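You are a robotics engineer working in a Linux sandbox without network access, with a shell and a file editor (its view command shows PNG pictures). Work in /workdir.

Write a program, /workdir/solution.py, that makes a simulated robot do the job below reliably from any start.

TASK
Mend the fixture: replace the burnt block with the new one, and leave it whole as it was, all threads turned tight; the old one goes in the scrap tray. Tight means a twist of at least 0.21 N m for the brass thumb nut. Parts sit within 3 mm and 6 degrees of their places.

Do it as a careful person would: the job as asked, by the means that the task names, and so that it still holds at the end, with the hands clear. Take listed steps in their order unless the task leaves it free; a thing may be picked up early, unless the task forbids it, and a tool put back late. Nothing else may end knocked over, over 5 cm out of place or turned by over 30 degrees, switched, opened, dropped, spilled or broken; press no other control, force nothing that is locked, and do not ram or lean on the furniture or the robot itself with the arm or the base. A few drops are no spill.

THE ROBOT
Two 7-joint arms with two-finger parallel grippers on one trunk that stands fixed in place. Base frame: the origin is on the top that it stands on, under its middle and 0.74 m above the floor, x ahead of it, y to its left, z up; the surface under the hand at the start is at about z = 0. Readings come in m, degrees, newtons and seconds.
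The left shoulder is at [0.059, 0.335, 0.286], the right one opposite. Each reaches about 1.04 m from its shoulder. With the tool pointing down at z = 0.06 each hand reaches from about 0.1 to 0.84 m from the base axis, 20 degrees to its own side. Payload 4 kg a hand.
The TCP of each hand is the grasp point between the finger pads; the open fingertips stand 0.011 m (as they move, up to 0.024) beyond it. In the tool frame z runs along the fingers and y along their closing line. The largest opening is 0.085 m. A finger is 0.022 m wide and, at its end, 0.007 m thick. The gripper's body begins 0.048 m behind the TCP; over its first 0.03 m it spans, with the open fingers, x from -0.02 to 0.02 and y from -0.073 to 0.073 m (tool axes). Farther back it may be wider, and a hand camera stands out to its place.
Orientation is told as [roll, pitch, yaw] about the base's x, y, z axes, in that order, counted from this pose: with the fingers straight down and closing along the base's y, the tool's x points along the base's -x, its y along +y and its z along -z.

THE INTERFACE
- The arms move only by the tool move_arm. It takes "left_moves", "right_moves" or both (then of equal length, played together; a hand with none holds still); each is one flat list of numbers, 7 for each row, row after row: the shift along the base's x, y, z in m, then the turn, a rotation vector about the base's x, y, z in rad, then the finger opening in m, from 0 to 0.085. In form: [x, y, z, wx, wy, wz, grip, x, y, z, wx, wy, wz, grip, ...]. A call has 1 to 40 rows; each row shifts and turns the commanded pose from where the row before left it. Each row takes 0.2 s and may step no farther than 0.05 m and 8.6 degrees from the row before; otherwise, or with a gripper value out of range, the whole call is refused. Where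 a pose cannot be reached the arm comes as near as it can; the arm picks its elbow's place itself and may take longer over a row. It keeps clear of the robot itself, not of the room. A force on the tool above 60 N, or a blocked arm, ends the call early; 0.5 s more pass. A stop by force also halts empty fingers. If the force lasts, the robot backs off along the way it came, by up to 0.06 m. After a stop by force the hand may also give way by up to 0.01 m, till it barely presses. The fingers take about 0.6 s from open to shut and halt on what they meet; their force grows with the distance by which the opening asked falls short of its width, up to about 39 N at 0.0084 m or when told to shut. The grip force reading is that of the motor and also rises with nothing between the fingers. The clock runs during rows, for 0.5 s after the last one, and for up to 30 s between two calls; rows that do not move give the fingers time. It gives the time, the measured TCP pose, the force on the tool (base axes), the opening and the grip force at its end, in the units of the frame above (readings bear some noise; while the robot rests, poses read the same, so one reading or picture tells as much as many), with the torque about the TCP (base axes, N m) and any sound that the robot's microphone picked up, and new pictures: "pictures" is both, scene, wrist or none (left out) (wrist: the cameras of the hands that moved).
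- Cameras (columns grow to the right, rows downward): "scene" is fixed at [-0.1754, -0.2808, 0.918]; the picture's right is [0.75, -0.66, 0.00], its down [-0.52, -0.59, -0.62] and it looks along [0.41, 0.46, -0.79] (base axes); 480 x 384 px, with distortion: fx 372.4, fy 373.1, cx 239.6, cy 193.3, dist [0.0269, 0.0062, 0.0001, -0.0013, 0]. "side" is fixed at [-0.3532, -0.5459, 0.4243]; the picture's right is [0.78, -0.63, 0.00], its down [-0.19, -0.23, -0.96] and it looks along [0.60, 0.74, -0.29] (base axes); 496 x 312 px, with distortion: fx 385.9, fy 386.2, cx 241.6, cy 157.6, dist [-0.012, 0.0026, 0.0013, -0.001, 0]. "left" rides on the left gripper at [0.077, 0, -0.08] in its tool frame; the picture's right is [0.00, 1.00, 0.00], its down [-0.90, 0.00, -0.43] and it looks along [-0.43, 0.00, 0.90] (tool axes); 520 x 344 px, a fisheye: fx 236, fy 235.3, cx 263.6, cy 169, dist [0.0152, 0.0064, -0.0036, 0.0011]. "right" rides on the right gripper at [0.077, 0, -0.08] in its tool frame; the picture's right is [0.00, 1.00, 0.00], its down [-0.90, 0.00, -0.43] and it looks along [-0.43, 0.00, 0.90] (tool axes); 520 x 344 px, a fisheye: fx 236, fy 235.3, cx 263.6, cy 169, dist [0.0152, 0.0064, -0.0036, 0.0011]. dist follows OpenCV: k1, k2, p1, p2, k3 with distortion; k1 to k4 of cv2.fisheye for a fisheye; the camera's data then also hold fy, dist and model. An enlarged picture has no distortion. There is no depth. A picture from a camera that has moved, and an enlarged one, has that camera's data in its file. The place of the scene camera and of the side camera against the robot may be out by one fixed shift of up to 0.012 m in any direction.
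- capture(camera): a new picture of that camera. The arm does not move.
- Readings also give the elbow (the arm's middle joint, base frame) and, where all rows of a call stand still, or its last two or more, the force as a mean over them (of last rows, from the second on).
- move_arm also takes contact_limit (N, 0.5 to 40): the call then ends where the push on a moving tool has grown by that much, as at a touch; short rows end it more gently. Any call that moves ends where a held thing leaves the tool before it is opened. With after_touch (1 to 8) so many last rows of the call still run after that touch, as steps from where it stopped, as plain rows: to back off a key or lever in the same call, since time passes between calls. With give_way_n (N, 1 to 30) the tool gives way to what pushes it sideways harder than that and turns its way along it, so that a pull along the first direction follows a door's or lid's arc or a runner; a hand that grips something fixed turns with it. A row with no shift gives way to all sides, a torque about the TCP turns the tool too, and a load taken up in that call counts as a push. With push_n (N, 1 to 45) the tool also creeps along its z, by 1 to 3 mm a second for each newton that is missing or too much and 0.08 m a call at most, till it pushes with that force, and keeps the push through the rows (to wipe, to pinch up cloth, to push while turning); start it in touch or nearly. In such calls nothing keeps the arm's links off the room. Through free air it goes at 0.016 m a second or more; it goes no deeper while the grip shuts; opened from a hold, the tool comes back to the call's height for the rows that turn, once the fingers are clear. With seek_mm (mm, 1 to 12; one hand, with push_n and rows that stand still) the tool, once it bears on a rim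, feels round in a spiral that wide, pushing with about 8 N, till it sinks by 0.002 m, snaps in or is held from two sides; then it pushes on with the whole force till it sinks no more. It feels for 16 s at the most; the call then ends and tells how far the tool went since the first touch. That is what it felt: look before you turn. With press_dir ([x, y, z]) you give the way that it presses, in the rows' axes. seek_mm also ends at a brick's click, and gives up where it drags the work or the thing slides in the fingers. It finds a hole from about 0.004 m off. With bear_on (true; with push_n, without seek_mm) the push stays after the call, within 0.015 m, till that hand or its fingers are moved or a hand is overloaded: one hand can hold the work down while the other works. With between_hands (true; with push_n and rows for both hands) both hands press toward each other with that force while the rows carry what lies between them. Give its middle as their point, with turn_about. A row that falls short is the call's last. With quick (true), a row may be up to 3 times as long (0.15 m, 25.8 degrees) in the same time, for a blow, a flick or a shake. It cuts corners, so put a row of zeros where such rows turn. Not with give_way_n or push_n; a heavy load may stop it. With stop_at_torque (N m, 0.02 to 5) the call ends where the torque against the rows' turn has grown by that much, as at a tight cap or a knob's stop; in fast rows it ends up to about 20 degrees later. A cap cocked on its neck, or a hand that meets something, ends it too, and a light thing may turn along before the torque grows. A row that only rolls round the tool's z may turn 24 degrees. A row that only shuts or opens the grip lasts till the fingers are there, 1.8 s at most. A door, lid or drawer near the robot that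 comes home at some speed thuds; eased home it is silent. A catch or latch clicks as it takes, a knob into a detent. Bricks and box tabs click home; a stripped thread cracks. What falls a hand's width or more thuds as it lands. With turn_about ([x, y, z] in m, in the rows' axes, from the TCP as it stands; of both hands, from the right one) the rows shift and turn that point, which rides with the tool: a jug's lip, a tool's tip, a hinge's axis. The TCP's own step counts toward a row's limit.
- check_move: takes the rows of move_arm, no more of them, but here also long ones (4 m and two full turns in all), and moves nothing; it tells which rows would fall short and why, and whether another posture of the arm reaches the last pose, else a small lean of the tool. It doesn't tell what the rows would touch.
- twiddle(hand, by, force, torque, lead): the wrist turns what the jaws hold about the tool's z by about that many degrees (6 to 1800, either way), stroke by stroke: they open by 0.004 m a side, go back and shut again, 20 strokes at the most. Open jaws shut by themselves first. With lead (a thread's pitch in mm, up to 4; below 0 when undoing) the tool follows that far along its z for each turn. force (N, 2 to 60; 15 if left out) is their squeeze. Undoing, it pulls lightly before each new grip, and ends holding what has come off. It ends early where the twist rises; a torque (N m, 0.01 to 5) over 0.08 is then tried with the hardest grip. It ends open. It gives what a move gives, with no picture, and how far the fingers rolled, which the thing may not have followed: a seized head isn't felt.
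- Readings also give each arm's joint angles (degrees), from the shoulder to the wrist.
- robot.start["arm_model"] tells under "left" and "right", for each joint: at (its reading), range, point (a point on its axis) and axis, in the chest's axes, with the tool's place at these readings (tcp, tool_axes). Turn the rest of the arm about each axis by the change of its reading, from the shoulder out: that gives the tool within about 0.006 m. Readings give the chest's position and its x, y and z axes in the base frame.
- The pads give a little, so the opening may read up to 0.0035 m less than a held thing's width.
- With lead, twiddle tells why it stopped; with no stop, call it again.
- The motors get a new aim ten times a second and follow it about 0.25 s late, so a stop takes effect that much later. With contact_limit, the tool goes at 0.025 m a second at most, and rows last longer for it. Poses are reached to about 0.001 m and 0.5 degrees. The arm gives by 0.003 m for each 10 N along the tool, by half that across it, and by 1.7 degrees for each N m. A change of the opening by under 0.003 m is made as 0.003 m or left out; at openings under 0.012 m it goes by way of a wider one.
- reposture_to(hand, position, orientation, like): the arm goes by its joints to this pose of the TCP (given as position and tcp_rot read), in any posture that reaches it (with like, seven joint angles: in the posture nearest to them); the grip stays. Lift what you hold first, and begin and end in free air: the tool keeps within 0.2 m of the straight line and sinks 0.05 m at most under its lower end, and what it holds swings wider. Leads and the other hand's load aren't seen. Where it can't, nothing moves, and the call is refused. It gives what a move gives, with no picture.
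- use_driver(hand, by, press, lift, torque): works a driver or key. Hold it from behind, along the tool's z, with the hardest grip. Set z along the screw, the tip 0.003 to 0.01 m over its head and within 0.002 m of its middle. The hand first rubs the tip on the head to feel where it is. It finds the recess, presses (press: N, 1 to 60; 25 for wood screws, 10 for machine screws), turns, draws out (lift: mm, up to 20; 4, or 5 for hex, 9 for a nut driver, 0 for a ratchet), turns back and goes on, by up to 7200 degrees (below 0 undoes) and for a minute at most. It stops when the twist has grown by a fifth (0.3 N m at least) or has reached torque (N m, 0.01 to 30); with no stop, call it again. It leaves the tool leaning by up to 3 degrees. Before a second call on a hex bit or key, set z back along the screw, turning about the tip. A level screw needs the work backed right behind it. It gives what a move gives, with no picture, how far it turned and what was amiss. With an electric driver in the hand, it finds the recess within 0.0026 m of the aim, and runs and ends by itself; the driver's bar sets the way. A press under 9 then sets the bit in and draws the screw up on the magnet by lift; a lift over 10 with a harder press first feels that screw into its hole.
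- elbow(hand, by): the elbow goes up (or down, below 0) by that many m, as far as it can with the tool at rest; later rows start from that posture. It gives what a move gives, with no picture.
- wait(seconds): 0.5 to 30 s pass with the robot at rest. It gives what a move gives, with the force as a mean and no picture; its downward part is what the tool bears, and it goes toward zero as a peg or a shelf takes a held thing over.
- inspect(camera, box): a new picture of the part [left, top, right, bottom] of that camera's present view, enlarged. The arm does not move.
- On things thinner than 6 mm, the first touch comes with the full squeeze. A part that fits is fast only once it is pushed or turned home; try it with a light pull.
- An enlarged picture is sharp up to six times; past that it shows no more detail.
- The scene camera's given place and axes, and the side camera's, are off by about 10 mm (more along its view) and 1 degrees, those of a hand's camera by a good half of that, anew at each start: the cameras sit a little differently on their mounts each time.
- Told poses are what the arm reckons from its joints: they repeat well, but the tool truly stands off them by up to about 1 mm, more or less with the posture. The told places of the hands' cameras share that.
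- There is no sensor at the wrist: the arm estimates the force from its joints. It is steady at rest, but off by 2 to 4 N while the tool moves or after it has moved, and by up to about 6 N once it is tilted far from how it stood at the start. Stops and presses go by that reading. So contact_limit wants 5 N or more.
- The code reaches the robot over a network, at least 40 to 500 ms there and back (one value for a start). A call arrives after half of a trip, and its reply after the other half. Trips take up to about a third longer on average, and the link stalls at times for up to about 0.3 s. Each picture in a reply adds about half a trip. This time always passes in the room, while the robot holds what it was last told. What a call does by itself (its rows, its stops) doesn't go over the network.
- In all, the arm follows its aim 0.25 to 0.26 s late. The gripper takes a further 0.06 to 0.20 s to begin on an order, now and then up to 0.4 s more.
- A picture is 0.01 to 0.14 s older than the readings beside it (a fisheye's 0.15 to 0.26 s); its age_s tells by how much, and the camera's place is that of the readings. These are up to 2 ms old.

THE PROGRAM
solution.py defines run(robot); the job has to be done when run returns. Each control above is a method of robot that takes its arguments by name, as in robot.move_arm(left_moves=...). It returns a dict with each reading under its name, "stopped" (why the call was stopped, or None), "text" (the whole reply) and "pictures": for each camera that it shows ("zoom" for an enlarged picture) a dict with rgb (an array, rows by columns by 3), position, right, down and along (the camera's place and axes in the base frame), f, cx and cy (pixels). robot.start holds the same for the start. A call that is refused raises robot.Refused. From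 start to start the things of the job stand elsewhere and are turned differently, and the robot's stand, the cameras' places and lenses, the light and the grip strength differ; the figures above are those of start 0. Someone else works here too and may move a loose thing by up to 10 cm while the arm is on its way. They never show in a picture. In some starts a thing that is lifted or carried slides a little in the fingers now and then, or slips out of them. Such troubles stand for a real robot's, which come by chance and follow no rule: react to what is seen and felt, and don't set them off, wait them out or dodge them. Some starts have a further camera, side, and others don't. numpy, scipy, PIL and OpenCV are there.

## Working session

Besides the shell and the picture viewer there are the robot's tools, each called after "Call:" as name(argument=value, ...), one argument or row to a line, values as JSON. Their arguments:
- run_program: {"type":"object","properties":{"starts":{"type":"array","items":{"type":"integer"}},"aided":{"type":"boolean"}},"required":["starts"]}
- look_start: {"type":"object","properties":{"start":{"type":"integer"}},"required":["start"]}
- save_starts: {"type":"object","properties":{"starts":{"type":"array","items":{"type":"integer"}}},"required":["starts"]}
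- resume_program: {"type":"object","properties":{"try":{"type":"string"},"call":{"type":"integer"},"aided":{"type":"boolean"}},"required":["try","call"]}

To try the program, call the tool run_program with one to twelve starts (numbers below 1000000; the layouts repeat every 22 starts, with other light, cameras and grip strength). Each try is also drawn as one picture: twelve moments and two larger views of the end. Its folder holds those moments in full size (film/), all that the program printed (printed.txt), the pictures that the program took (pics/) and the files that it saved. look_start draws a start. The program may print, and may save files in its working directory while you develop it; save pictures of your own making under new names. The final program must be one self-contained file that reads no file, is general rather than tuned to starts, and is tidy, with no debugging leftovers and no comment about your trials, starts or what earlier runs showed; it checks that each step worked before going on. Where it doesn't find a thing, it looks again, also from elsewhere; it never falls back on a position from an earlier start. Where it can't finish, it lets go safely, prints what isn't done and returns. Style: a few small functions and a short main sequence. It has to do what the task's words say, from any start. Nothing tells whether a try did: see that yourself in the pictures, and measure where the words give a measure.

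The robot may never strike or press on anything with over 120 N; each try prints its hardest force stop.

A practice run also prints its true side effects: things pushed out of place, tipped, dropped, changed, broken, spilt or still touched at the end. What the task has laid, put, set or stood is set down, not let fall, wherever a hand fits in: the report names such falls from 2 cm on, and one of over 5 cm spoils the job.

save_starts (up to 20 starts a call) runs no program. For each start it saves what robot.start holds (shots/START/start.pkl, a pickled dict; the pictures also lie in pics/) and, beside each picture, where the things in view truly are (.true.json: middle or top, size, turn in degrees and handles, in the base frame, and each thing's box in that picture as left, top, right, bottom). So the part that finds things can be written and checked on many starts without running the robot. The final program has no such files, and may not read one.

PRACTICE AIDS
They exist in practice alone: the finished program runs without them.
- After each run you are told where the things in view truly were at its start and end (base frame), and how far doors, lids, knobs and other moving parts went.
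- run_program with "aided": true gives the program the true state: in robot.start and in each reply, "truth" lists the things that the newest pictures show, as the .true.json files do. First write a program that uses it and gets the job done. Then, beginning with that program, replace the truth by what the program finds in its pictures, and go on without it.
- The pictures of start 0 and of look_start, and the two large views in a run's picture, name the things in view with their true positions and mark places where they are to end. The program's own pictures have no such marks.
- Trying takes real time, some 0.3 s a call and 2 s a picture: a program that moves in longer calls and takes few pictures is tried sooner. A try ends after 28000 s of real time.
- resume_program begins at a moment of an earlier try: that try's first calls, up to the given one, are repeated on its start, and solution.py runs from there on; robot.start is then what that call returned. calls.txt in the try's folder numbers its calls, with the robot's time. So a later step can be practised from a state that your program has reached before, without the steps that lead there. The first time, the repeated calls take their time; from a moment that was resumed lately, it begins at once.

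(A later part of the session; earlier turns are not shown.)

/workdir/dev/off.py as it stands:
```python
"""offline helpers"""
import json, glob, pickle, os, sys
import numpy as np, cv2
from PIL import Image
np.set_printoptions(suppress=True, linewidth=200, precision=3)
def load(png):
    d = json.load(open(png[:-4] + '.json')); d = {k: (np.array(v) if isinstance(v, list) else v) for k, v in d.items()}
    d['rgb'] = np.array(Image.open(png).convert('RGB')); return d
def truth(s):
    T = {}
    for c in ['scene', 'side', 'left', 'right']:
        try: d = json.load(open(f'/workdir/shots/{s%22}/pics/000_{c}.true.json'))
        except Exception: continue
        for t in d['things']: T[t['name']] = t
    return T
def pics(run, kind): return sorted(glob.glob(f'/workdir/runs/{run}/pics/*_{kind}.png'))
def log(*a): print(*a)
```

View /workdir/runs/034_start205/film.png

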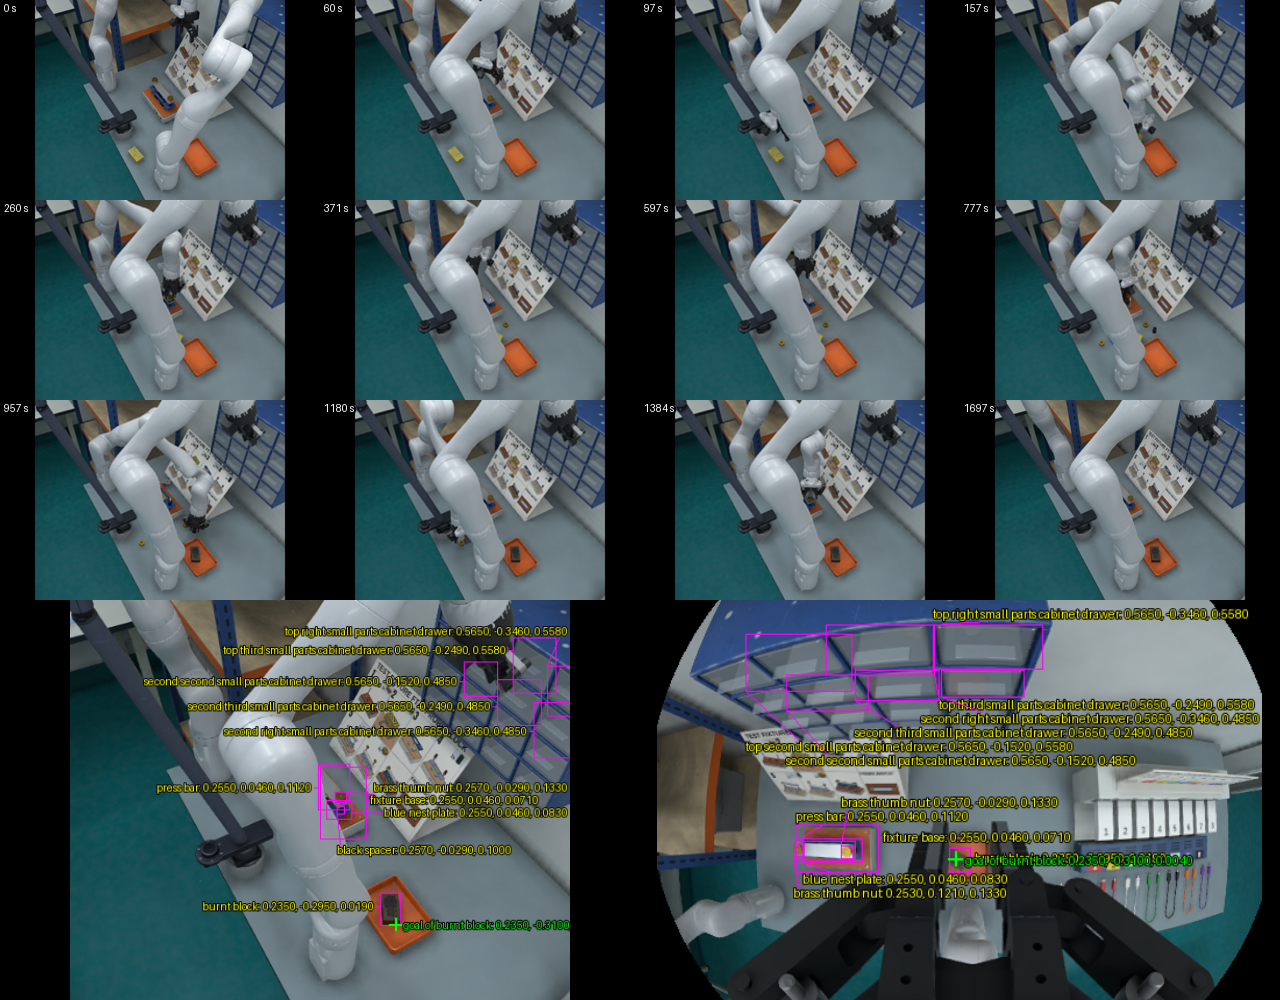

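```bash
cd /workdir; cat runs/034_start205/calls.txt | awk '{printf "%s %s %s; ", $1, $2, $4}' | fold -w 220 | head -70; cat dev/dbg.py; cat dev/build.sh
```

```text
1 5.6 move_arm; 2 8.6 reposture_to; 3 9.0 capture; 4 14.9 move_arm; 5 20.2 reposture_to; 6 20.7 capture; 7 23.8 reposture_to; 8 26.7 reposture_to; 9 38.5 reposture_to; 10 42.0 reposture_to; 11 45.4 move_arm; 12 45.9 insp
ect; 13 49.3 move_arm; 14 51.9 move_arm; 15 54.4 move_arm; 16 56.2 reposture_to; 17 56.6 inspect; 18 59.5 move_arm; 19 61.4 move_arm; 20 62.0 inspect; 21 65.1 move_arm; 22 67.6 move_arm; 23 69.8 reposture_to; 24 72.1 mov
e_arm; 25 72.6 inspect; 26 75.5 move_arm; 27 77.4 move_arm; 28 77.8 inspect; 29 84.2 move_arm; 30 88.0 move_arm; 31 91.4 move_arm; 32 93.4 reposture_to; 33 96.9 move_arm; 34 100.3 move_arm; 35 102.6 reposture_to; 36 105.
8 move_arm; 37 106.2 inspect; 38 107.8 move_arm; 39 109.3 move_arm; 40 112.8 move_arm; 41 115.2 move_arm; 42 117.5 move_arm; 43 119.0 reposture_to; 44 120.6 reposture_to; 45 123.0 move_arm; 46 124.7 reposture_to; 47 125.
1 inspect; 48 129.0 move_arm; 49 130.4 move_arm; 50 131.7 move_arm; 51 132.1 inspect; 52 134.4 move_arm; 53 135.8 move_arm; 54 137.9 move_arm; 55 140.1 move_arm; 56 143.4 move_arm; 57 145.1 reposture_to; 58 147.2 move_ar
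m; 59 149.3 move_arm; 60 149.8 inspect; 61 153.1 move_arm; 62 154.4 move_arm; 63 156.6 move_arm; 64 157.9 move_arm; 65 159.7 move_arm; 66 160.2 inspect; 67 162.8 move_arm; 68 164.8 move_arm; 69 165.2 inspect; 70 167.1 mo
ve_arm; 71 169.1 move_arm; 72 170.4 move_arm; 73 174.9 move_arm; 74 176.5 move_arm; 75 184.3 move_arm; 76 185.9 move_arm; 77 193.6 move_arm; 78 195.7 move_arm; 79 203.4 move_arm; 80 204.8 move_arm; 81 212.5 move_arm; 82 
213.9 move_arm; 83 222.4 move_arm; 84 224.5 move_arm; 85 232.3 move_arm; 86 233.9 move_arm; 87 241.6 move_arm; 88 243.1 move_arm; 89 251.0 move_arm; 90 252.6 move_arm; 91 260.4 move_arm; 92 261.7 move_arm; 93 269.5 move_
arm; 94 271.0 move_arm; 95 278.8 move_arm; 96 280.1 move_arm; 97 287.9 move_arm; 98 289.4 move_arm; 99 297.2 move_arm; 100 298.5 move_arm; 101 306.2 move_arm; 102 307.8 move_arm; 103 315.5 move_arm; 104 316.9 move_arm; 1
05 324.7 move_arm; 106 326.2 move_arm; 107 334.0 move_arm; 108 335.8 move_arm; 109 338.7 move_arm; 110 340.5 reposture_to; 111 342.2 reposture_to; 112 344.7 move_arm; 113 345.2 inspect; 114 348.8 move_arm; 115 350.2 move
_arm; 116 352.3 move_arm; 117 353.7 move_arm; 118 355.4 move_arm; 119 355.9 inspect; 120 359.2 move_arm; 121 362.9 move_arm; 122 364.7 reposture_to; 123 366.4 reposture_to; 124 369.1 move_arm; 125 369.6 inspect; 126 371.
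5 move_arm; 127 373.4 move_arm; 128 374.7 move_arm; 129 379.1 move_arm; 130 380.4 move_arm; 131 388.1 move_arm; 132 389.5 move_arm; 133 397.2 move_arm; 134 398.9 move_arm; 135 406.6 move_arm; 136 408.0 move_arm; 137 415.
8 move_arm; 138 417.1 move_arm; 139 424.9 move_arm; 140 426.3 move_arm; 141 434.1 move_arm; 142 435.5 move_arm; 143 443.2 move_arm; 144 444.6 move_arm; 145 452.3 move_arm; 146 453.9 move_arm; 147 461.6 move_arm; 148 463.
2 move_arm; 149 471.0 move_arm; 150 472.4 move_arm; 151 480.2 move_arm; 152 481.6 move_arm; 153 489.3 move_arm; 154 490.9 move_arm; 155 498.7 move_arm; 156 500.2 move_arm; 157 508.0 move_arm; 158 509.4 move_arm; 159 517.
1 move_arm; 160 518.5 move_arm; 161 526.2 move_arm; 162 528.0 move_arm; 163 535.7 move_arm; 164 537.5 move_arm; 165 540.8 move_arm; 166 543.1 reposture_to; 167 545.7 move_arm; 168 548.2 move_arm; 169 550.4 reposture_to; 
170 552.2 move_arm; 171 553.5 move_arm; 172 555.7 move_arm; 173 557.0 move_arm; 174 560.9 move_arm; 175 563.4 move_arm; 176 565.5 reposture_to; 177 568.1 move_arm; 178 570.0 reposture_to; 179 572.0 reposture_to; 180 574.
7 move_arm; 181 575.2 inspect; 182 578.9 move_arm; 183 580.2 move_arm; 184 581.6 move_arm; 185 583.8 move_arm; 186 585.3 move_arm; 187 587.1 move_arm; 188 587.5 inspect; 189 591.0 move_arm; 190 594.2 move_arm; 191 596.6 
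move_arm; 192 598.7 reposture_to; 193 599.2 inspect; 194 602.7 move_arm; 195 604.1 move_arm; 196 605.4 move_arm; 197 607.7 move_arm; 198 609.1 move_arm; 199 610.6 move_arm; 200 613.7 move_arm; 201 616.9 move_arm; 202 619
.4 move_arm; 203 621.2 reposture_to; 204 621.7 inspect; 205 626.5 move_arm; 206 627.9 move_arm; 207 629.3 move_arm; 208 630.6 move_arm; 209 632.8 move_arm; 210 634.4 move_arm; 211 636.2 move_arm; 212 636.6 inspect; 213 6
40.8 move_arm; 214 641.2 inspect; 215 644.9 move_arm; 216 646.2 move_arm; 217 648.6 move_arm; 218 650.0 move_arm; 219 651.5 move_arm; 220 655.2 move_arm; 221 658.4 move_arm; 222 661.4 move_arm; 223 663.3 reposture_to; 22
4 663.7 inspect; 225 666.5 move_arm; 226 667.8 move_arm; 227 669.9 move_arm; 228 671.3 move_arm; 229 673.1 move_arm; 230 673.6 inspect; 231 676.8 move_arm; 232 678.8 move_arm; 233 679.2 inspect; 234 682.6 move_arm; 235 6
84.0 move_arm; 236 686.4 move_arm; 237 687.7 move_arm; 238 689.3 move_arm; 239 693.0 move_arm; 240 696.0 move_arm; 241 699.0 move_arm; 242 700.4 reposture_to; 243 700.8 inspect; 244 703.6 move_arm; 245 704.9 move_arm; 24
6 707.1 move_arm; 247 708.6 move_arm; 248 710.4 move_arm; 249 710.8 inspect; 250 714.0 move_arm; 251 716.4 move_arm; 252 716.8 inspect; 253 720.9 move_arm; 254 722.2 move_arm; 255 724.0 move_arm; 256 725.4 move_arm; 257 
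727.0 move_arm; 258 731.1 move_arm; 259 734.5 move_arm; 260 736.8 move_arm; 261 739.5 move_arm; 262 741.5 reposture_to; 263 744.6 move_arm; 264 745.1 inspect; 265 748.2 move_arm; 266 749.5 move_arm; 267 751.0 move_arm; 2
68 753.1 move_arm; 269 754.4 move_arm; 270 756.2 move_arm; 271 756.7 inspect; 272 759.7 move_arm; 273 761.5 reposture_to; 274 763.4 move_arm; 275 763.8 inspect; 276 767.7 move_arm; 277 769.1 move_arm; 278 770.9 move_arm;
 279 772.3 move_arm; 280 773.8 move_arm; 281 775.1 move_arm; 282 777.2 move_arm; 283 779.2 move_arm; 284 782.5 move_arm; 285 785.5 move_arm; 286 785.9 inspect; 287 786.9 inspect; 288 790.2 move_arm; 289 791.5 move_arm; 2
90 792.9 move_arm; 291 794.9 move_arm; 292 796.3 move_arm; 293 798.1 move_arm; 294 798.5 inspect; 295 801.6 move_arm; 296 803.6 move_arm; 297 804.1 inspect; 298 808.0 move_arm; 299 809.3 move_arm; 300 809.8 inspect; 301 
811.9 move_arm; 302 813.3 move_arm; 303 814.6 move_arm; 304 816.0 move_arm; 305 817.5 move_arm; 306 819.0 move_arm; 307 822.0 move_arm; 308 824.4 move_arm; 309 826.7 move_arm; 310 827.2 inspect; 311 828.1 inspect; 312 83
2.8 move_arm; 313 834.2 move_arm; 314 836.7 move_arm; 315 838.1 move_arm; 316 839.9 move_arm; 317 840.4 inspect; 318 841.1 inspect; 319 844.1 move_arm; 320 846.1 move_arm; 321 847.5 reposture_to; 322 848.0 inspect; 323 8
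52.4 move_arm; 324 853.7 move_arm; 325 855.1 move_arm; 326 856.4 move_arm; 327 856.9 inspect; 328 858.8 move_arm; 329 860.3 move_arm; 330 862.3 move_arm; 331 863.8 move_arm; 332 866.9 move_arm; 333 869.3 move_arm; 334 86
9.7 inspect; 335 871.2 move_arm; 336 872.6 move_arm; 337 873.9 move_arm; 338 875.3 move_arm; 339 881.6 move_arm; 340 883.0 move_arm; 341 884.8 move_arm; 342 885.2 inspect; 343 885.9 inspect; 344 890.2 move_arm; 345 893.8
 move_arm; 346 895.6 reposture_to; 347 898.2 move_arm; 348 899.9 reposture_to; 349 900.4 inspect; 350 904.0 move_arm; 351 905.3 move_arm; 352 905.7 inspect; 353 908.4 move_arm; 354 909.7 move_arm; 355 911.3 move_arm; 356
 912.7 move_arm; 357 915.6 move_arm; 358 917.7 move_arm; 359 918.2 inspect; 360 918.9 inspect; 361 920.4 move_arm; 362 921.8 move_arm; 363 925.2 move_arm; 364 934.6 move_arm; 365 935.9 move_arm; 366 937.3 move_arm; 367 9
39.0 move_arm; 368 939.5 inspect; 369 940.3 inspect; 370 943.3 move_arm; 371 945.3 move_arm; 372 945.8 inspect; 373 949.6 move_arm; 374 951.1 move_arm; 375 951.6 inspect; 376 954.2 move_arm; 377 955.6 move_arm; 378 956.9
 move_arm; 379 958.4 move_arm; 380 961.6 move_arm; 381 964.6 move_arm; 382 965.0 inspect; 383 966.0 inspect; 384 967.6 move_arm; 385 969.0 move_arm; 386 970.4 move_arm; 387 973.6 move_arm; 388 985.3 move_arm; 389 986.7 m
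ove_arm; 390 988.2 move_arm; 391 990.0 move_arm; 392 990.5 inspect; 393 991.2 inspect; 394 994.5 move_arm; 395 996.6 move_arm; 396 998.8 reposture_to; 397 999.3 inspect; 398 1003.2 move_arm; 399 1004.6 move_arm; 400 1005
.9 move_arm; 401 1006.4 inspect; 402 1009.3 move_arm; 403 1010.9 move_arm; 404 1012.4 move_arm; 405 1015.7 move_arm; 406 1018.0 move_arm; 407 1020.4 move_arm; 408 1022.1 reposture_to; 409 1023.9 reposture_to; 410 1026.2 
move_arm; 411 1026.7 inspect; 412 1028.7 move_arm; 413 1030.2 move_arm; 414 1033.8 move_arm; 415 1035.7 reposture_to; 416 1038.2 move_arm; 417 1038.6 capture; 418 1042.1 move_arm; 419 1044.7 move_arm; 420 1047.2 move_arm
; 421 1047.6 capture; 422 1050.9 move_arm; 423 1053.4 move_arm; 424 1055.4 reposture_to; 425 1055.8 capture; 426 1062.9 move_arm; 427 1063.4 inspect; 428 1066.6 move_arm; 429 1068.8 move_arm; 430 1071.0 move_arm; 431 107
3.1 reposture_to; 432 1073.5 inspect; 433 1076.6 move_arm; 434 1079.4 move_arm; 435 1082.1 move_arm; 436 1082.5 inspect; 437 1091.1 move_arm; 438 1093.6 move_arm; 439 1095.5 reposture_to; 440 1095.9 inspect; 441 1099.7 m
ove_arm; 442 1101.1 move_arm; 443 1102.4 move_arm; 444 1102.9 inspect; 445 1105.3 move_arm; 446 1106.7 move_arm; 447 1108.3 move_arm; 448 1109.7 move_arm; 449 1113.0 move_arm; 450 1115.7 move_arm; 451 1117.8 reposture_to
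; 452 1118.2 inspect; 453 1120.3 move_arm; 454 1121.6 move_arm; 455 1125.3 move_arm; 456 1126.8 move_arm; 457 1128.6 move_arm; 458 1129.0 inspect; 459 1129.9 inspect; 460 1132.9 move_arm; 461 1134.9 move_arm; 462 1135.4 
inspect; 463 1139.8 move_arm; 464 1141.2 move_arm; 465 1142.5 move_arm; 466 1143.0 inspect; 467 1145.3 move_arm; 468 1146.6 move_arm; 469 1148.6 move_arm; 470 1150.1 move_arm; 471 1153.5 move_arm; 472 1156.1 move_arm; 47
3 1156.5 inspect; 474 1157.5 inspect; 475 1160.3 move_arm; 476 1161.6 move_arm; 477 1164.2 move_arm; 478 1165.5 move_arm; 479 1167.3 move_arm; 480 1167.8 inspect; 481 1168.5 inspect; 482 1171.8 move_arm; 483 1174.2 move_
arm; 484 1174.7 inspect; 485 1179.0 move_arm; 486 1180.4 move_arm; 487 1180.8 inspect; 488 1183.0 move_arm; 489 1184.4 move_arm; 490 1186.0 move_arm; 491 1187.5 move_arm; 492 1190.7 move_arm; 493 1193.2 move_arm; 494 119
5.8 move_arm; 495 1196.2 inspect; 496 1196.9 inspect; 497 1198.9 move_arm; 498 1200.2 move_arm; 499 1201.6 move_arm; 500 1203.0 move_arm; 501 1205.6 move_arm; 502 1206.9 move_arm; 503 1208.7 move_arm; 504 1209.2 inspect;
 505 1210.0 inspect; 506 1213.2 move_arm; 507 1213.7 inspect; 508 1215.6 move_arm; 509 1216.9 move_arm; 510 1218.3 move_arm; 511 1220.2 move_arm; 512 1221.5 move_arm; 513 1222.9 move_arm; 514 1224.3 move_arm; 515 1228.6 
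move_arm; 516 1230.1 move_arm; 517 1237.9 move_arm; 518 1239.2 move_arm; 519 1247.2 move_arm; 520 1248.7 move_arm; 521 1256.5 move_arm; 522 1257.8 move_arm; 523 1265.6 move_arm; 524 1267.0 move_arm; 525 1274.8 move_arm; 
526 1276.1 move_arm; 527 1283.9 move_arm; 528 1285.4 move_arm; 529 1293.2 move_arm; 530 1294.5 move_arm; 531 1302.2 move_arm; 532 1303.8 move_arm; 533 1311.6 move_arm; 534 1313.2 move_arm; 535 1321.1 move_arm; 536 1322.7
 move_arm; 537 1330.5 move_arm; 538 1331.8 move_arm; 539 1337.6 move_arm; 540 1346.1 twiddle; 541 1350.1 move_arm; 542 1358.6 twiddle; 543 1362.7 move_arm; 544 1371.2 twiddle; 545 1375.2 move_arm; 546 1383.7 twiddle; 547
 1387.7 move_arm; 548 1402.4 twiddle; 549 1405.5 move_arm; 550 1417.7 twiddle; 551 1418.9 move_arm; 552 1430.4 twiddle; 553 1431.6 move_arm; 554 1443.3 twiddle; 555 1444.4 move_arm; 556 1445.8 move_arm; 557 1447.6 move_a
rm; 558 1448.1 inspect; 559 1448.8 inspect; 560 1452.1 move_arm; 561 1452.6 inspect; 562 1454.4 move_arm; 563 1455.8 move_arm; 564 1457.1 move_arm; 565 1459.1 move_arm; 566 1460.5 move_arm; 567 1461.8 move_arm; 568 1463.
2 move_arm; 569 1467.5 move_arm; 570 1468.9 move_arm; 571 1476.7 move_arm; 572 1478.1 move_arm; 573 1485.8 move_arm; 574 1487.2 move_arm; 575 1495.0 move_arm; 576 1496.6 move_arm; 577 1504.3 move_arm; 578 1505.9 move_arm
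; 579 1513.6 move_arm; 580 1515.0 move_arm; 581 1522.8 move_arm; 582 1524.3 move_arm; 583 1532.1 move_arm; 584 1533.5 move_arm; 585 1541.2 move_arm; 586 1542.8 move_arm; 587 1550.5 move_arm; 588 1551.9 move_arm; 589 1559
.8 move_arm; 590 1561.3 move_arm; 591 1569.1 move_arm; 592 1570.6 move_arm; 593 1576.4 move_arm; 594 1584.9 twiddle; 595 1588.8 move_arm; 596 1597.3 twiddle; 597 1601.3 move_arm; 598 1609.7 twiddle; 599 1613.8 move_arm; 
600 1622.3 twiddle; 601 1626.3 move_arm; 602 1640.1 twiddle; 603 1641.5 move_arm; 604 1653.5 twiddle; 605 1654.7 move_arm; 606 1666.8 twiddle; 607 1668.1 move_arm; 608 1680.4 twiddle; 609 1681.8 move_arm; 610 1683.2 move
_arm; 611 1684.9 move_arm; 612 1685.4 inspect; 613 1686.1 inspect; 614 1688.9 move_arm; 615 1690.9 move_arm; 616 1693.8 reposture_to; 617 1696.7 reposture_to; 

# ---- debug wrappers (dev only) ----
import pickle, time, functools, warnings
warnings.filterwarnings('ignore', message='Gimbal')
np.set_printoptions(suppress=True, linewidth=200)
_f = open('log.txt', 'w')
def log(*a): print(*a, file=_f, flush=True)
TRUTH, STATE = {}, dict(tag='', part=None, job=None, t=0)
NAMES = {'nest plate': 'blue nest plate', 'spacer': 'black spacer', 'thumb nut': 'brass thumb nut'}
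RISE = {'fixture base': 0.019, 'new block': 0.003, 'burnt block': 0.003, 'nest plate': 0.002, 'press bar': -0.013, 'thumb nut': -0.0027}
def note_truth(reply):
    seen = {}
    for t in reply.get('truth', []) or []:
        if 'drawer' not in t['name'] and 'centre' in t: seen.setdefault(t['name'], []).append(t)
    TRUTH.update(seen)
def show(part, at=None):
    at = part.frame if at is None else at
    c = (at @ [0, 0, RISE.get(part.name, 0), 1])[:3]; ts = TRUTH.get(NAMES.get(part.name, part.name), []); out = ''
    if ts:
        t = min(ts, key=lambda t: np.linalg.norm(c - t['centre']))
        out = f"e {((t['centre'] - c) * 1000).round(1)}" + ('' if part.round else f" yaw {(t['yaw'] - np.degrees(pose_of(at)[5]) + 90) % 180 - 90:.1f}") + f" tilt {t.get('tilt')}"
    return f"{part.name} {(c * 1000).round().astype(int)} lean {np.degrees(lean(at)):.0f} {out}"
class Spy:
    def __init__(s, robot): s.r = robot; s.start = robot.start; s.Refused = robot.Refused
    def __getattr__(s, name):
        def call(**k):
            try: reply = getattr(s.r, name)(**k)
            except s.r.Refused as e: log('REFUSED', name, str(e)[:300]); raise
            note_truth(reply); STATE['n'] = STATE.get('n', 0) + 1
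            side = k.get('hand') or ('left' if 'left_moves' in k else 'right' if 'right_moves' in k else None)
            if side:
                get = lambda n: np.array(reply[side + '_' + n]); STATE['t'] = reply['time']
                extra = [l for l in reply['text'].split('\n') if not l.startswith(('left_', 'right_', 'chest', 'time', 'stop')) and 'joints allow' not in l]
                log('  ', side[0], STATE['n'], reply['time'], (get('position') * 1000).round(1), get('tcp_rot'), 'F', get('force'), 'T', get('wrist_torque')[2], 'o', round(float(get('opening')) * 1000, 1), get('gripper_force'),
                    'q', get('joint angles').round().astype(int), *([f'!{name}'] if name == 'twiddle' else ['!seek'] if 'seek_mm' in k else []), (reply['stopped'] or '').split('; the comm')[0].replace('the force on the tool changed by as much as was asked', 'CONTACT'), *[e[:300] for e in extra])
                if 'left the tool' in (reply['stopped'] or ''): print('DROP', STATE['part'].name, STATE['tag'], get('position'))
            return reply
        return call
def wrap_method(cls, name, before=None, after=None):
    inner = getattr(cls, name)
    @functools.wraps(inner)
    def outer(*a, **k):
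        old = STATE['tag']
        if before: before(*a, **k)
        try: out = inner(*a, **k)
        except Trouble as t:
            if not getattr(t, 'told', 0): t.told = 1; log('TROUBLE', t, '|', show(STATE['part']) if STATE['part'] else ''); STATE.setdefault('troubles', []).append(str(t))
            raise
        finally: STATE['tag'] = old
        if after: after(out, *a, **k)
        return out
    setattr(cls, name, outer)
def tagged(name, which=0):
    def before(job, *a, **k):
        STATE['tag'] = name; STATE['job'] = job
        if which is not None: STATE['part'] = a[which]
        if name in ('bring', 'undo', 'tighten', 'find', 'drag'): log('==', name, a[0].name, STATE['t'])
    return before
def kept(view, arm, points=None):
    part = STATE['part']
    if part is None or not hasattr(view, 'picture'): return
    job = STATE['job']
    with open('kept.pkl', 'ab') as f:
        pickle.dump(dict(tag=STATE['tag'], name=part.name, at=part.frame, mount=arm.mount, colour=arm.bench_colour, hand=arm.frame, truth=dict(TRUTH), zoom=points is not None, side=arm.side,
                         parts=[(p.name, p.frame, p is part, p.on is job.base) for p in job.bench.parts], fixed=job.bench.fixed.astype(np.float16) if STATE['tag'] == 'find' and points is None else None,
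                         picture={k: v for k, v in view.picture.items() if k != 'rgb'}, png=cv2.imencode('.png', view.picture['rgb'])[1]), f)
wrap_method(Arm, 'look', after=kept)
wrap_method(Part, 'fit', after=lambda out, part, views, at, *a, **k: STATE['tag'] not in ('calibrate', 'refit') and log('fit', STATE['tag'], len(views), show(part, out[1]), 'by', ((out[1] - at)[:3, 3] * 1000).round(1), 'seen', round(out[0], 2)))
wrap_method(Part, 'refit', lambda *a, **k: STATE.update(tag='refit'), lambda out, part, views, at, *a, **k: log('refit', STATE['tag'], len(views), *a[1:], show(part, out[1]), 'by', ((out[1] - at)[:3, 3] * 1000).round(1), 'seen', round(out[0], 2)))
wrap_method(Bench, 'search', after=lambda out, bench, views, part, *a: log('search', show(part, out[1]), round(float(out[0]), 2)))
wrap_method(Job, 'survey', tagged('survey', None), lambda out, job: log('main', job.main.side))
wrap_method(Job, 'calibrate', tagged('calibrate'), lambda out, job, thing, arm: log('calib', arm.side, show(thing), (pose_of(arm.mount) * 1000).round(1)))
wrap_method(Job, 'keep_room', after=lambda out, job: log('kept', [(w, p.mean(0).round(2)) for w, p in job.bench.kept]))
wrap_method(Job, 'plan', after=lambda out, job, part, goals, on=None: log('plan', len(goals), *([out[0].side, 'from', pose_of(part.frame @ out[1]).round(2), 'to', pose_of(out[2] @ out[1]).round(2)] if out else ['none'])))
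wrap_method(Job, 'travel')
for n in ('bring', 'undo', 'tighten', 'locate', 'drag'): wrap_method(Job, n, tagged(n))
wrap_method(Job, 'find', tagged('find'), lambda out, job, part: log('FOUND', show(part)))
for n in ('pick', 'put'): wrap_method(Job, n, tagged(n, 1))
_run = run
def run(robot):
    try: _run(Spy(robot))
    except Exception as e:
        import traceback; log(traceback.format_exc()); print('CRASH', repr(e)[:150], [(f.name, f.lineno) for f in traceback.extract_tb(e.__traceback__) if f.name != 'outer'][-3:])
    print('t', STATE['t'], 'troubles', len(STATE.get('troubles', [])), sorted({t[:32] for t in STATE.get('troubles', [])})[:5])
#!/bin/bash
# build.sh [final]: solution.py with or without the debug wrappers
cd /workdir; cat dev/p0.py dev/p1.py dev/p2.py dev/p3.py dev/p4.py > solution.py; wc -l solution.py
[ "$1" = final ] || cat dev/dbg.py $1 >> solution.py; python3 -m py_compile solution.py
```

```bash
cd /workdir; cp solution.py dev/final_034.py; dev/build.sh
```

```text
1037 solution.py
```

Call:
run_program(
  starts=[205],
  aided=true,
)

```text
start 205: the program ran to its end; ended at 1622 s after 590 calls; force stops 2, the hardest at 60 N; side effects: none; picture: runs/035_start205/film.png
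truly, at the start (base frame, m): fixture base middle [0.255, 0.046, 0.071], turned -89.0 degrees; new block middle [-0.006, -0.158, 0.015], turned 99.0 degrees; blue nest plate middle [0.255, 0.046, 0.083], turned -89.0 degrees; black spacer middle [0.254, 0.121, 0.1], turned -89.0 degrees; black spacer middle [0.257, -0.029, 0.1], turned -89.0 degrees; press bar middle [0.255, 0.046, 0.112], turned -89.0 degrees; brass thumb nut middle [0.254, 0.121, 0.133], turned -89.0 degrees; brass thumb nut middle [0.257, -0.029, 0.133], turned -89.0 degrees; burnt block middle [0.255, 0.046, 0.067], turned -89.0 degrees; scrap tray top [0.235, -0.31, 0.004], turned -90.0 degrees; third second small parts cabinet drawer middle [0.565, -0.152, 0.412], slid to 0.0 (shut 0.0, open 0.125); bottom second small parts cabinet drawer middle [0.565, -0.152, 0.339], slid to 0.0 (shut 0.0, open 0.125); third third small parts cabinet drawer middle [0.565, -0.249, 0.412], slid to 0.0 (shut 0.0, open 0.125); bottom third small parts cabinet drawer middle [0.565, -0.249, 0.339], slid to 0.0 (shut 0.0, open 0.125); second second small parts cabinet drawer middle [0.565, -0.152, 0.485], slid to 0.0 (shut 0.0, open 0.125); second third small parts cabinet drawer middle [0.565, -0.249, 0.485], slid to 0.0 (shut 0.0, open 0.125)
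truly, at the end (base frame, m): fixture base middle [0.255, 0.046, 0.071], turned -89.0 degrees; new block middle [0.256, 0.046, 0.067], turned 91.0 degrees; blue nest plate middle [0.255, 0.046, 0.083], turned 91.0 degrees; black spacer middle [0.253, 0.121, 0.1], turned -134.0 degrees; black spacer middle [0.258, -0.029, 0.1], turned -132.0 degrees; press bar middle [0.256, 0.047, 0.112], turned -89.0 degrees; brass thumb nut middle [0.254, 0.121, 0.133], turned 166.0 degrees; brass thumb nut middle [0.257, -0.029, 0.133], turned 149.0 degrees; burnt block middle [0.234, -0.296, 0.019], turned -120.0 degrees; scrap tray top [0.235, -0.31, 0.004], turned -90.0 degrees; top right small parts cabinet drawer middle [0.565, -0.346, 0.558], slid to 0.0 (shut 0.0, open 0.125); top third small parts cabinet drawer middle [0.565, -0.249, 0.558], slid to 0.0 (shut 0.0, open 0.125); second right small parts cabinet drawer middle [0.565, -0.346, 0.485], slid to 0.0 (shut 0.0, open 0.125); second third small parts cabinet drawer middle [0.565, -0.249, 0.485], slid to 0.0 (shut 0.0, open 0.125); top second small parts cabinet drawer middle [0.565, -0.152, 0.558], slid to 0.0 (shut 0.0, open 0.125); second second small parts cabinet drawer middle [0.565, -0.152, 0.485], slid to 0.0 (shut 0.0, open 0.125)
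truly, parts that move: third second small parts cabinet drawer slides from 0 (shut) to 125 (open) mm: 0 at the start, 0 to 0 on the way, 0 at the end; bottom second small parts cabinet drawer slides from 0 (shut) to 125 (open) mm: 0 at the start, 0 to 0 on the way, 0 at the end; third third small parts cabinet drawer slides from 0 (shut) to 125 (open) mm: 0 at the start, 0 to 0 on the way, 0 at the end; bottom third small parts cabinet drawer slides from 0 (shut) to 125 (open) mm: 0 at the start, 0 to 0 on the way, 0 at the end; second second small parts cabinet drawer slides from 0 (shut) to 125 (open) mm: 0 at the start, 0 to 0 on the way, 0 at the end; second third small parts cabinet drawer slides from 0 (shut) to 125 (open) mm: 0 at the start, 0 to 0 on the way, 0 at the end; second right small parts cabinet drawer slides from 0 (shut) to 125 (open) mm: 0 at the start, 0 to 0 on the way, 0 at the end; third right small parts cabinet drawer slides from 0 (shut) to 125 (open) mm: 0 at the start, 0 to 0 on the way, 0 at the end
t 1622.2 troubles 3 ['the arm was stopped on its way', 'the new block has been moved']
```

```bash
cd /workdir; grep -n -B14 -A8 "TROUBLE the arm" runs/035_start205/log.txt | cut -c1-330; cat runs/035_start205/log.txt | head -12 | cut -c1-200; sed -n 738,762p solution.py
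```

```text
182-   l 164 522.6 [254.2 120.3 159.9] [  0.1   0.2 -89.4] F [-0.5 -1.1  1.6] T 0.03 o 26.1 19.1 q [  63   10   18  128   -4   43 -133] 
183-   l 165 523.9 [254.3 120.5 159. ] [  0.1   0.2 -89.6] F [-0.9 -1.1  0.8] T 0.05 o 40.3 0.0 q [  63   10   18  128   -4   43 -132] 
184-   l 166 531.8 [254.5 120.5 159.4] [ 0.2  0.1 -4.7] F [ 0.9 -0.1 -0.8] T -0.03 o 40.3 0.1 q [ 23  12 -28 126   8  43 128] 
185-   l 167 533.4 [254.5 120.6 159.3] [ 0.1  0.1 -4.6] F [ 0.8  0.8 -0.8] T 0.02 o 25.5 18.5 q [ 23  12 -28 126   8  43 128] 
186-   l 168 541.1 [254.3 120.6 159.3] [  0.2   0.  -89.6] F [ 0.3  0.1 -0.5] T 0.06 o 25.5 18.9 q [  62   10   17  128   -4   43 -132] 
187-   l 169 542.9 [253.7 121.  179.2] [  0.2   0.  -89.7] F [ 0.8 -0.5 -3.4] T 0.02 o 25.5 18.3 q [  62    7   17  126   -3   47 -134] 
188-== bring thumb nut 542.9
189-plan 6 left from [ 0.25  0.12  0.18  0.    0.   -1.57] to [0.01 0.82 0.03 0.   0.   0.79]
190-   l 170 546.3 [269.8 181.9 194.3] [  0.3   0.2 -77.8] F [ 0.5 -2.1 -2. ] T -0.04 o 25.5 18.9 q [  56    2   22  128    0   50 -137] 
191-   l 171 548.5 [269.8 182.  193.8] [ -0.1  -0.1 -77.8] F [-0.2 -2.6 -2.5] T 0.05 o 25.5 18.5 q [  40    2    5  128    0   50 -136] 
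192-   l 172 551.2 [259.6 261.9 193.3] [  0.2   0.4 -61.6] F [ 0.7 -1.5 -1.6] T 0.0 o 25.5 18.8 q [  32   -4   12  134    2   50 -139] 
193-   l 173 553.7 [237.  353.5 193.7] [  0.2   0.2 -38.1] F [ 0.9 -1.6 -2.4] T 0.1 o 25.5 18.8 q [  13  -10   18  138    4   51 -140] 
194-   l 174 555.9 [237.2 353.7 193.7] [  0.1   0.2 -38.1] F [ 0.6 -1.2 -1.7] T 0.0 o 25.5 19.2 q [  -6   -9    1  138    0   51 -135] 
195-   l 175 557.7 [227.5 385.5 209.3] [  1.7   1.1 -26.7] F [ 0.3 -8.8  2. ] T 0.01 o 25.5 19.2 q [ -11  -12    3  136    3   55 -141] stopped in row 5 (left hand): the force on the tool passed its limit at 60 N (the readings are from after the stop)
196:TROUBLE the arm was stopped on its way | thumb nut [227 386 190] lean 2 e [-0.4 -0.2  0.5] tilt 2
197-   l 176 559.1 [227.5 384.6 206.6] [  1.5   0.9 -26.7] F [ 0.3 -1.7 -1.8] T -0.01 o 25.5 18.6 q [ -11  -11    4  137    3   54 -140] 
198-== bring thumb nut 559.1
199-plan 6 left from [ 0.23  0.38  0.21  0.03  0.02 -0.47] to [0.01 0.82 0.03 0.   0.   0.79]
200-   l 177 561.5 [236.3 400.6 251.8] [  6.    1.5 -20.4] F [ 0.9 -1.5  0.5] T 0.05 o 25.5 18.9 q [ -13  -15    0  130    6   63 -150] stopped in row 5 (left hand): the force on the tool passed its limit at 60 N (the readings are from after the stop)
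201:TROUBLE the arm was stopped on its way | thumb nut [237 403 233] lean 6 e [-0.5  0.4 -0.1] tilt 6
202-   l 178 562.9 [236.2 400.6 251.6] [  6.    1.5 -20.4] F [ 1.7 -1.3  0.2] T 0.06 o 25.5 19.0 q [ -13  -15    0  130    6   63 -150] 
203-== bring thumb nut 562.9
204-plan 2 left from [ 0.24  0.4   0.25  0.1   0.03 -0.36] to [ 0.12 -0.22  0.03  0.    0.   -2.36]
205-   l 179 566.8 [239.1 215.1 294. ] [  4.5   0.8 -76.6] F [ 0.9  0.2 -0.5] T -0.02 o 25.5 18.7 q [   8  -15  -22  120   -2   71 -132] 
206-   l 180 569.1 [239.6 215.7 294.7] [  4.8   1.2 -76.6] F [-0.8 -1.4 -1.9] T 0.04 o 25.5 19.0 q [  36  -14   -2  121    4   71 -143] 
207-   l 181 571.7 [219.2  35.  278.1] [   3.     0.5 -107.9] F [ 1.3 -0.3 -0.8] T 0.01 o 25.5 18.8 q [  48    5  -17  107    4   66 -139] 
208-   l 182 573.5 [219.2  35.5 278.2] [   3.     0.6 -107.8] F [ 0.1 -0.5 -0.5] T 0.0 o 25.5 19.0 q [  62    5   -2  107    3   66 -137] 
209-   l 183 576.0 [ 180.7 -112.7  208. ] [   1.8    0.4 -123.5] F [ 0.4  0.2 -1.8] T -0.05 o 25.5 18.4 q [  70   25   -8   94    6   61 -136] 
   l 1 5.5 [250.2 330.4 449.8] [   0.2   -0.2 -180. ] F [-0.1 -1.3 -1.9] T 0.21 o 20.0 0.1 q [-43 -18 -24  93  -8 104  18] 
   l 2 8.6 [249.5 330.5 450.2] [  0.1   0.  179.8] F [ 0.4 -0.9  0.1] T 0.08 o 20.0 0.0 q [ -1 -16   0  93   0 103   1] 
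   r 4 14.9 [ 249.3 -330.   450.4] [  0.   0. 180.] F [1.2 0.5 1.1] T -0.1 o 20.3 0.1 q [-95 -32 -37  92 -21 113  54] 
   r 5 20.2 [ 249.8 -329.9  449.6] [ -0.2   0.1 179.9] F [ 0.6 -0.2  0.3] T 0.05 o 20.3 0.0 q [  0 -16   0  94   0 103   0] 
   l 7 23.9 [310.  330.5 670.1] [  0.   31.2 179.9] F [ 2.7 -1.9 -1.1] T 0.08 o 20.0 0.0 q [ -1 -15   0  54   0 109   1] 
   r 8 26.7 [ 309.4 -329.7  670.1] [ -0.1  31.6 179.9] F [ 0.4 -0.1 -1.4] T -0.02 o 20.3 0.0 q [  0 -16   0  55   0 109   0] 
search scrap tray [ 235 -318   15] lean 0  0.72
search scrap tray [ 235 -315   15] lean 0  0.98
search fixture base [258  45  71] lean 0 e [-2.5  1.   0. ] yaw -0.7 tilt 0 0.53
search fixture base [255  30  71] lean 0 e [ 0. 16.  0.] yaw -0.7 tilt 0 0.52
search new block [ -10 -160   15] lean 0 e [4. 2. 0.] yaw 7.3 tilt 0 0.89
search new block [  -3 -167   15] lean 0 e [-3.5  9.5  0. ] yaw 1.6 tilt 0 0.93
        """The pose by which the arm passes between its home and the work: on that side, if there is room, else on the inner one."""
        bearing = arm.bearing(toward)
        direct, inner = (arm.facing(np.sign(side) * np.clip(abs(bearing), 0.8, 1.2), 0.22, 0.28) for side in (bearing, arm.sense))
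        return direct if self.bench.room(placed(frame(direct), hand_points(OPEN))) > -1 else inner

    def travel(self, arm, goal, gap=None):
        """Takes the hand to the goal, or as far above it as is clear, by the lowest and shortest of some arcs."""
        if arm is not self.arm:
            self.retire()
            arm.reposture(arm.home)
            arm.reposture(self.door(arm, frame(goal)))
            self.arm = arm
        arm.gap, share, bench = min(gap or arm.gap, OPEN), np.linspace(0, 1, 70)[:, None], self.bench
        bench.update()
        load = [placed(part.local, part.solid * [1.1, 1.1, 1]) for part in bench.parts if part.on is arm]
        points = np.vstack([hand_points(arm.gap, 0) * [0.94, 0.94, 1], *load])
        bows = grid([0, 0.04, -0.05, 0.09, 0.15, 0.22], [0, 0.07, -0.07], [0, 0.06, 0.12, 0.2], [0], [0], [0])
        paths = []
        for turned, tilted in ((share, 1), ((2 * share - 0.5).clip(0, 1), (abs(4 * share - 2) - 1).clip(0))):  # It may straighten to turn.
            ways = arm.aim + share * (goal - arm.aim) + np.sin(np.pi * share) ** 0.7 * bows[:, None]
            bearing = np.unwrap(np.arctan2(*(ways[..., :2] - arm.shoulder[:2]).T[::-1]).T)[..., None]
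            ways[..., 3:] = arm.aim[3:] + turned * (goal - arm.aim)[3:]
            ways[..., 3:5] *= tilted
            ways[..., 5:] += bearing - bearing[:, :1] - turned * (bearing[:, -1:] - bearing[:, :1])
            paths += list(ways)
```

```bash
cd /workdir; ls runs/035_start205/pics | head -8; python3 - <<'E'
from PIL import Image
import glob
fs=sorted(glob.glob('runs/035_start205/pics/*.png'))[:7]
print(fs)
ims=[Image.open(f) for f in fs]
W=Image.new('RGB',(1560,1100))
for i,im in enumerate(ims[:6]):
    W.paste(im,((i%3)*520,(i//3)*400))
W.crop((0,0,1560,800)).save('dev/v.png')
E
cat dev/mock.py | head -80; cat dev/all.txt
```

```text
000_left.json
000_left.png
000_right.json
000_right.png
000_scene.json
000_scene.png
000_side.json
000_side.png
['runs/035_start205/pics/000_left.png', 'runs/035_start205/pics/000_right.png', 'runs/035_start205/pics/000_scene.png', 'runs/035_start205/pics/000_side.png', 'runs/035_start205/pics/004_left.png', 'runs/035_start205/pics/009_right.png', 'runs/035_start205/pics/018_zoom.png']
import sys,re,time,types; sys.path.insert(0,'/workdir/dev')
from off import *
from multiprocessing import Pool
LOG=[]
os.chdir('/tmp')
for f in ('p0','p1','p2','p3','p4','dbg'): exec(compile(open(f'/workdir/dev/{f}.py').read(),f,'exec'))
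def log(*a): LOG.append(' '.join(map(str,a)))
Arm.look=Arm.look.__wrapped__; Part.fit=lambda p,views,at,*a,**k:(1,at)
HP=hand_points(0.085,0)
class Robot:
    class Refused(Exception): pass
    def __init__(s,run,start):
        s.start=pickle.load(open(f'/workdir/shots/{start%22}/start.pkl','rb')); s.st=dict(s.start); s.run=run; s.job=None
        from kin import Kin
        s.kin={h:Kin(s.start,h) for h in ('left','right')}; s.q={h:np.radians(s.start[h+'_joint angles']) for h in s.kin}; s.events=[]; s.dev=[0]; s.front=0.382 if start%22 in (6,12,18) else 0.432
    def reply(s,side,text=''):
        s.st[side+'_joint angles']=np.degrees(s.q[side]); s.st['text']='chest axes'+text; return dict(s.st)
    def check(s,side,q):
        k=s.kin[side]; P=k.fk(q)[2]; e,w=P[3],P[5]; out=[]
        over=(q<k.lim[:,0])|(q>k.lim[:,1])
        if over.any(): out.append(f'LIMIT{over.argmax()+1}')
        line=np.vstack([np.linspace(P[1],e,12),np.linspace(e,w,12)])
        if ((abs(line[:,1])<0.025)&(line[:,0]<0.005)).any(): out.append('MAST')
        if ((line[:,0]>s.front-0.05)&(line[:,2]>0.25)&(line[:,2]<0.65)).any(): out.append('CAB')
        if line[12:,2].min()<0.15 or e[2]<0.33: out.append('LOW')
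        if (norm(line[:,:2]-FEET[1 if side=='left' else 0],axis=1)<0.11).any(): out.append('COL')
        return out
    def move_arm(s,**k):
        side='left' if 'left_moves' in k else 'right'; rows=np.reshape(k[side+'_moves'],(-1,7)); assert len(rows)<=40
        if 'push_n' in k: s.pushed=rows[:,:3].sum(0)
        assert (norm(rows[:,:3],axis=1)<=0.05).all() and (norm(rows[:,3:6],axis=1)<=0.15).all(), rows
        R=Rotation.from_euler('xyz',s.st[side+'_tcp_rot'],degrees=True); p=np.array(s.st[side+'_position']); text=''; K=s.kin[side]
        for r in rows:
            R1,p1=Rotation.from_rotvec(r[3:6])*R,p+r[:3]
            q=K.step(s.q[side],p1,R1.as_matrix()@np.diag([-1.,1,-1]),2) if r[:6].any() else s.q[side]
            bad=s.check(side,q) if s.job.main else []
            H=np.eye(4); H[:3,:3]=R1.as_matrix(); H[:3,3]=p1; pts=placed(H,HP); d=norm(pts[:,:2]-FEET[1 if side=='left' else 0],axis=1)
            if ((d<0.060)&(pts[:,2]>0.225)).any(): bad.append('SHO')
            for part in s.job.bench.parts:
                if part.on in s.job.arms and part.on.side==side and norm(placed(H@part.local,part.solid)[:,None,:2]-FEET,axis=2).min()<0.06 and p1[2]>0.08: s.events.append('LOAD'); log('EVENT LOAD',p1.round(3))
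            if bad:
                s.events.append(bad[0]); log('EVENT',bad,side,p1.round(3),R1.as_euler('xyz',degrees=True).round(),np.degrees(q).round()); text='out of reach'; break
            R,p,s.q[side]=R1,p1,q
        s.st[side+'_position']=p; s.st[side+'_tcp_rot']=R.as_euler('xyz',degrees=True); s.st['time']+=0.2*len(rows)+0.8
        s.st[side+'_opening']=rows[-1,6]+0.008
        return s.reply(side,text)
    def reposture_to(s,hand,position,orientation,like):
        q0,p0=s.q[hand],np.array(s.st[hand+'_position'])
        s.q[hand]=s.kin[hand].step(np.radians(like),np.array(position),Rotation.from_euler('xyz',orientation,degrees=True).as_matrix()@np.diag([-1.,1,-1]))
        if norm(p0-position)<0.002 and s.job.main:
            d=s.kin[hand].fk((q0+s.q[hand])/2)[0]-p0; s.dev.append(norm(d)); log('recentre',np.degrees(q0).round(),(d*1000).round(1))
            if norm(d)>0.015: s.events.append('DEV'); log('EVENT DEV')
        s.st[hand+'_position']=np.array(position); s.st[hand+'_tcp_rot']=orientation; s.st['time']+=5; return s.reply(hand)
    def twiddle(s,hand,**k): return dict(s.reply(hand),stopped='rose to the torque')
    def capture(s,camera): return {'pictures':{camera:load(pics(s.run,camera)[1 if s.run<'013' else 1])}}
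def one(run):
    start=int(run.split('start')[1]); LOG.clear(); r=Robot(run,start); T=truth(start); t0=time.time(); errs=[]
    init=Job.__init__
    def init2(self,robot): init(self,robot); r.job=self
    def calibrate(self,thing,arm):
        end=0.7*thing.corners[:,0].max()
        for x,z,wrist in ((0, 0.19, 0), (0, 0.19, 2.1), (-end, 0.16, 1), (end, 0.16, -1), (0, 0.19, -2.1)):
            self.travel(arm, self.upright(arm, shift(z=z) @ thing.frame @ shift(x), wrist, 0.01), OPEN)
        arm.calibrated=True
        if thing is not self.base: return True
        for part,name in ((self.tray,'scrap tray'),(self.base,'fixture base'),(self.new,'new block')):
            t=T[name]; c=t.get('centre',t.get('top')); errs.append(f"{norm(part.frame[:2,3]-c[:2])*1000:.0f}/{(np.degrees(pose_of(part.frame)[5])-t['yaw']+90)%180-90:.0f}")
            part.note(shift(c[0],c[1],yaw=np.radians(t['yaw']))@part.lies[0])
        errs.append([round(np.degrees(np.ptp(self.sweep(n)[:,5]))) for n in self.nuts]); return True
    look=Arm.look
    Job.__init__=init2; Job.calibrate=calibrate; Job.locate=lambda *a:True
    Arm.look=lambda s,points=None: look(s) if points is None else types.SimpleNamespace(fit=lambda p,at,*a,**k:(at,1))
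    import io,contextlib,traceback
    out=io.StringIO()
    with contextlib.redirect_stdout(out):
        try: globals()['run'](r)
        except Exception as e: print(repr(e)[:100],[(f.name,f.lineno) for f in traceback.extract_tb(e.__traceback__)][-3:])
    b=r.job.bench; b.update(); im=np.dstack([np.clip(b.heights/0.15,0,1)*255,b.bare*120,(b.heights>0)*90]).astype(np.uint8)[::-1,::-1][20:260,20:620]; Image.fromarray(im).save(f'/tmp/mock{start:02d}.png')
    open(f'/tmp/mock{start}.txt','w').write('\n'.join(LOG))
    plans=[l.split() for l in LOG if l.startswith('plan')]
025_start22 025_start23 026_start46 025_start25 025_start26 025_start27 025_start28 025_start29 026_start30 026_start31 025_start32 025_start33 025_start34 026_start35 025_start36 026_start37 026_start38 019_start17 025_start40 026_start41 012_start21
```

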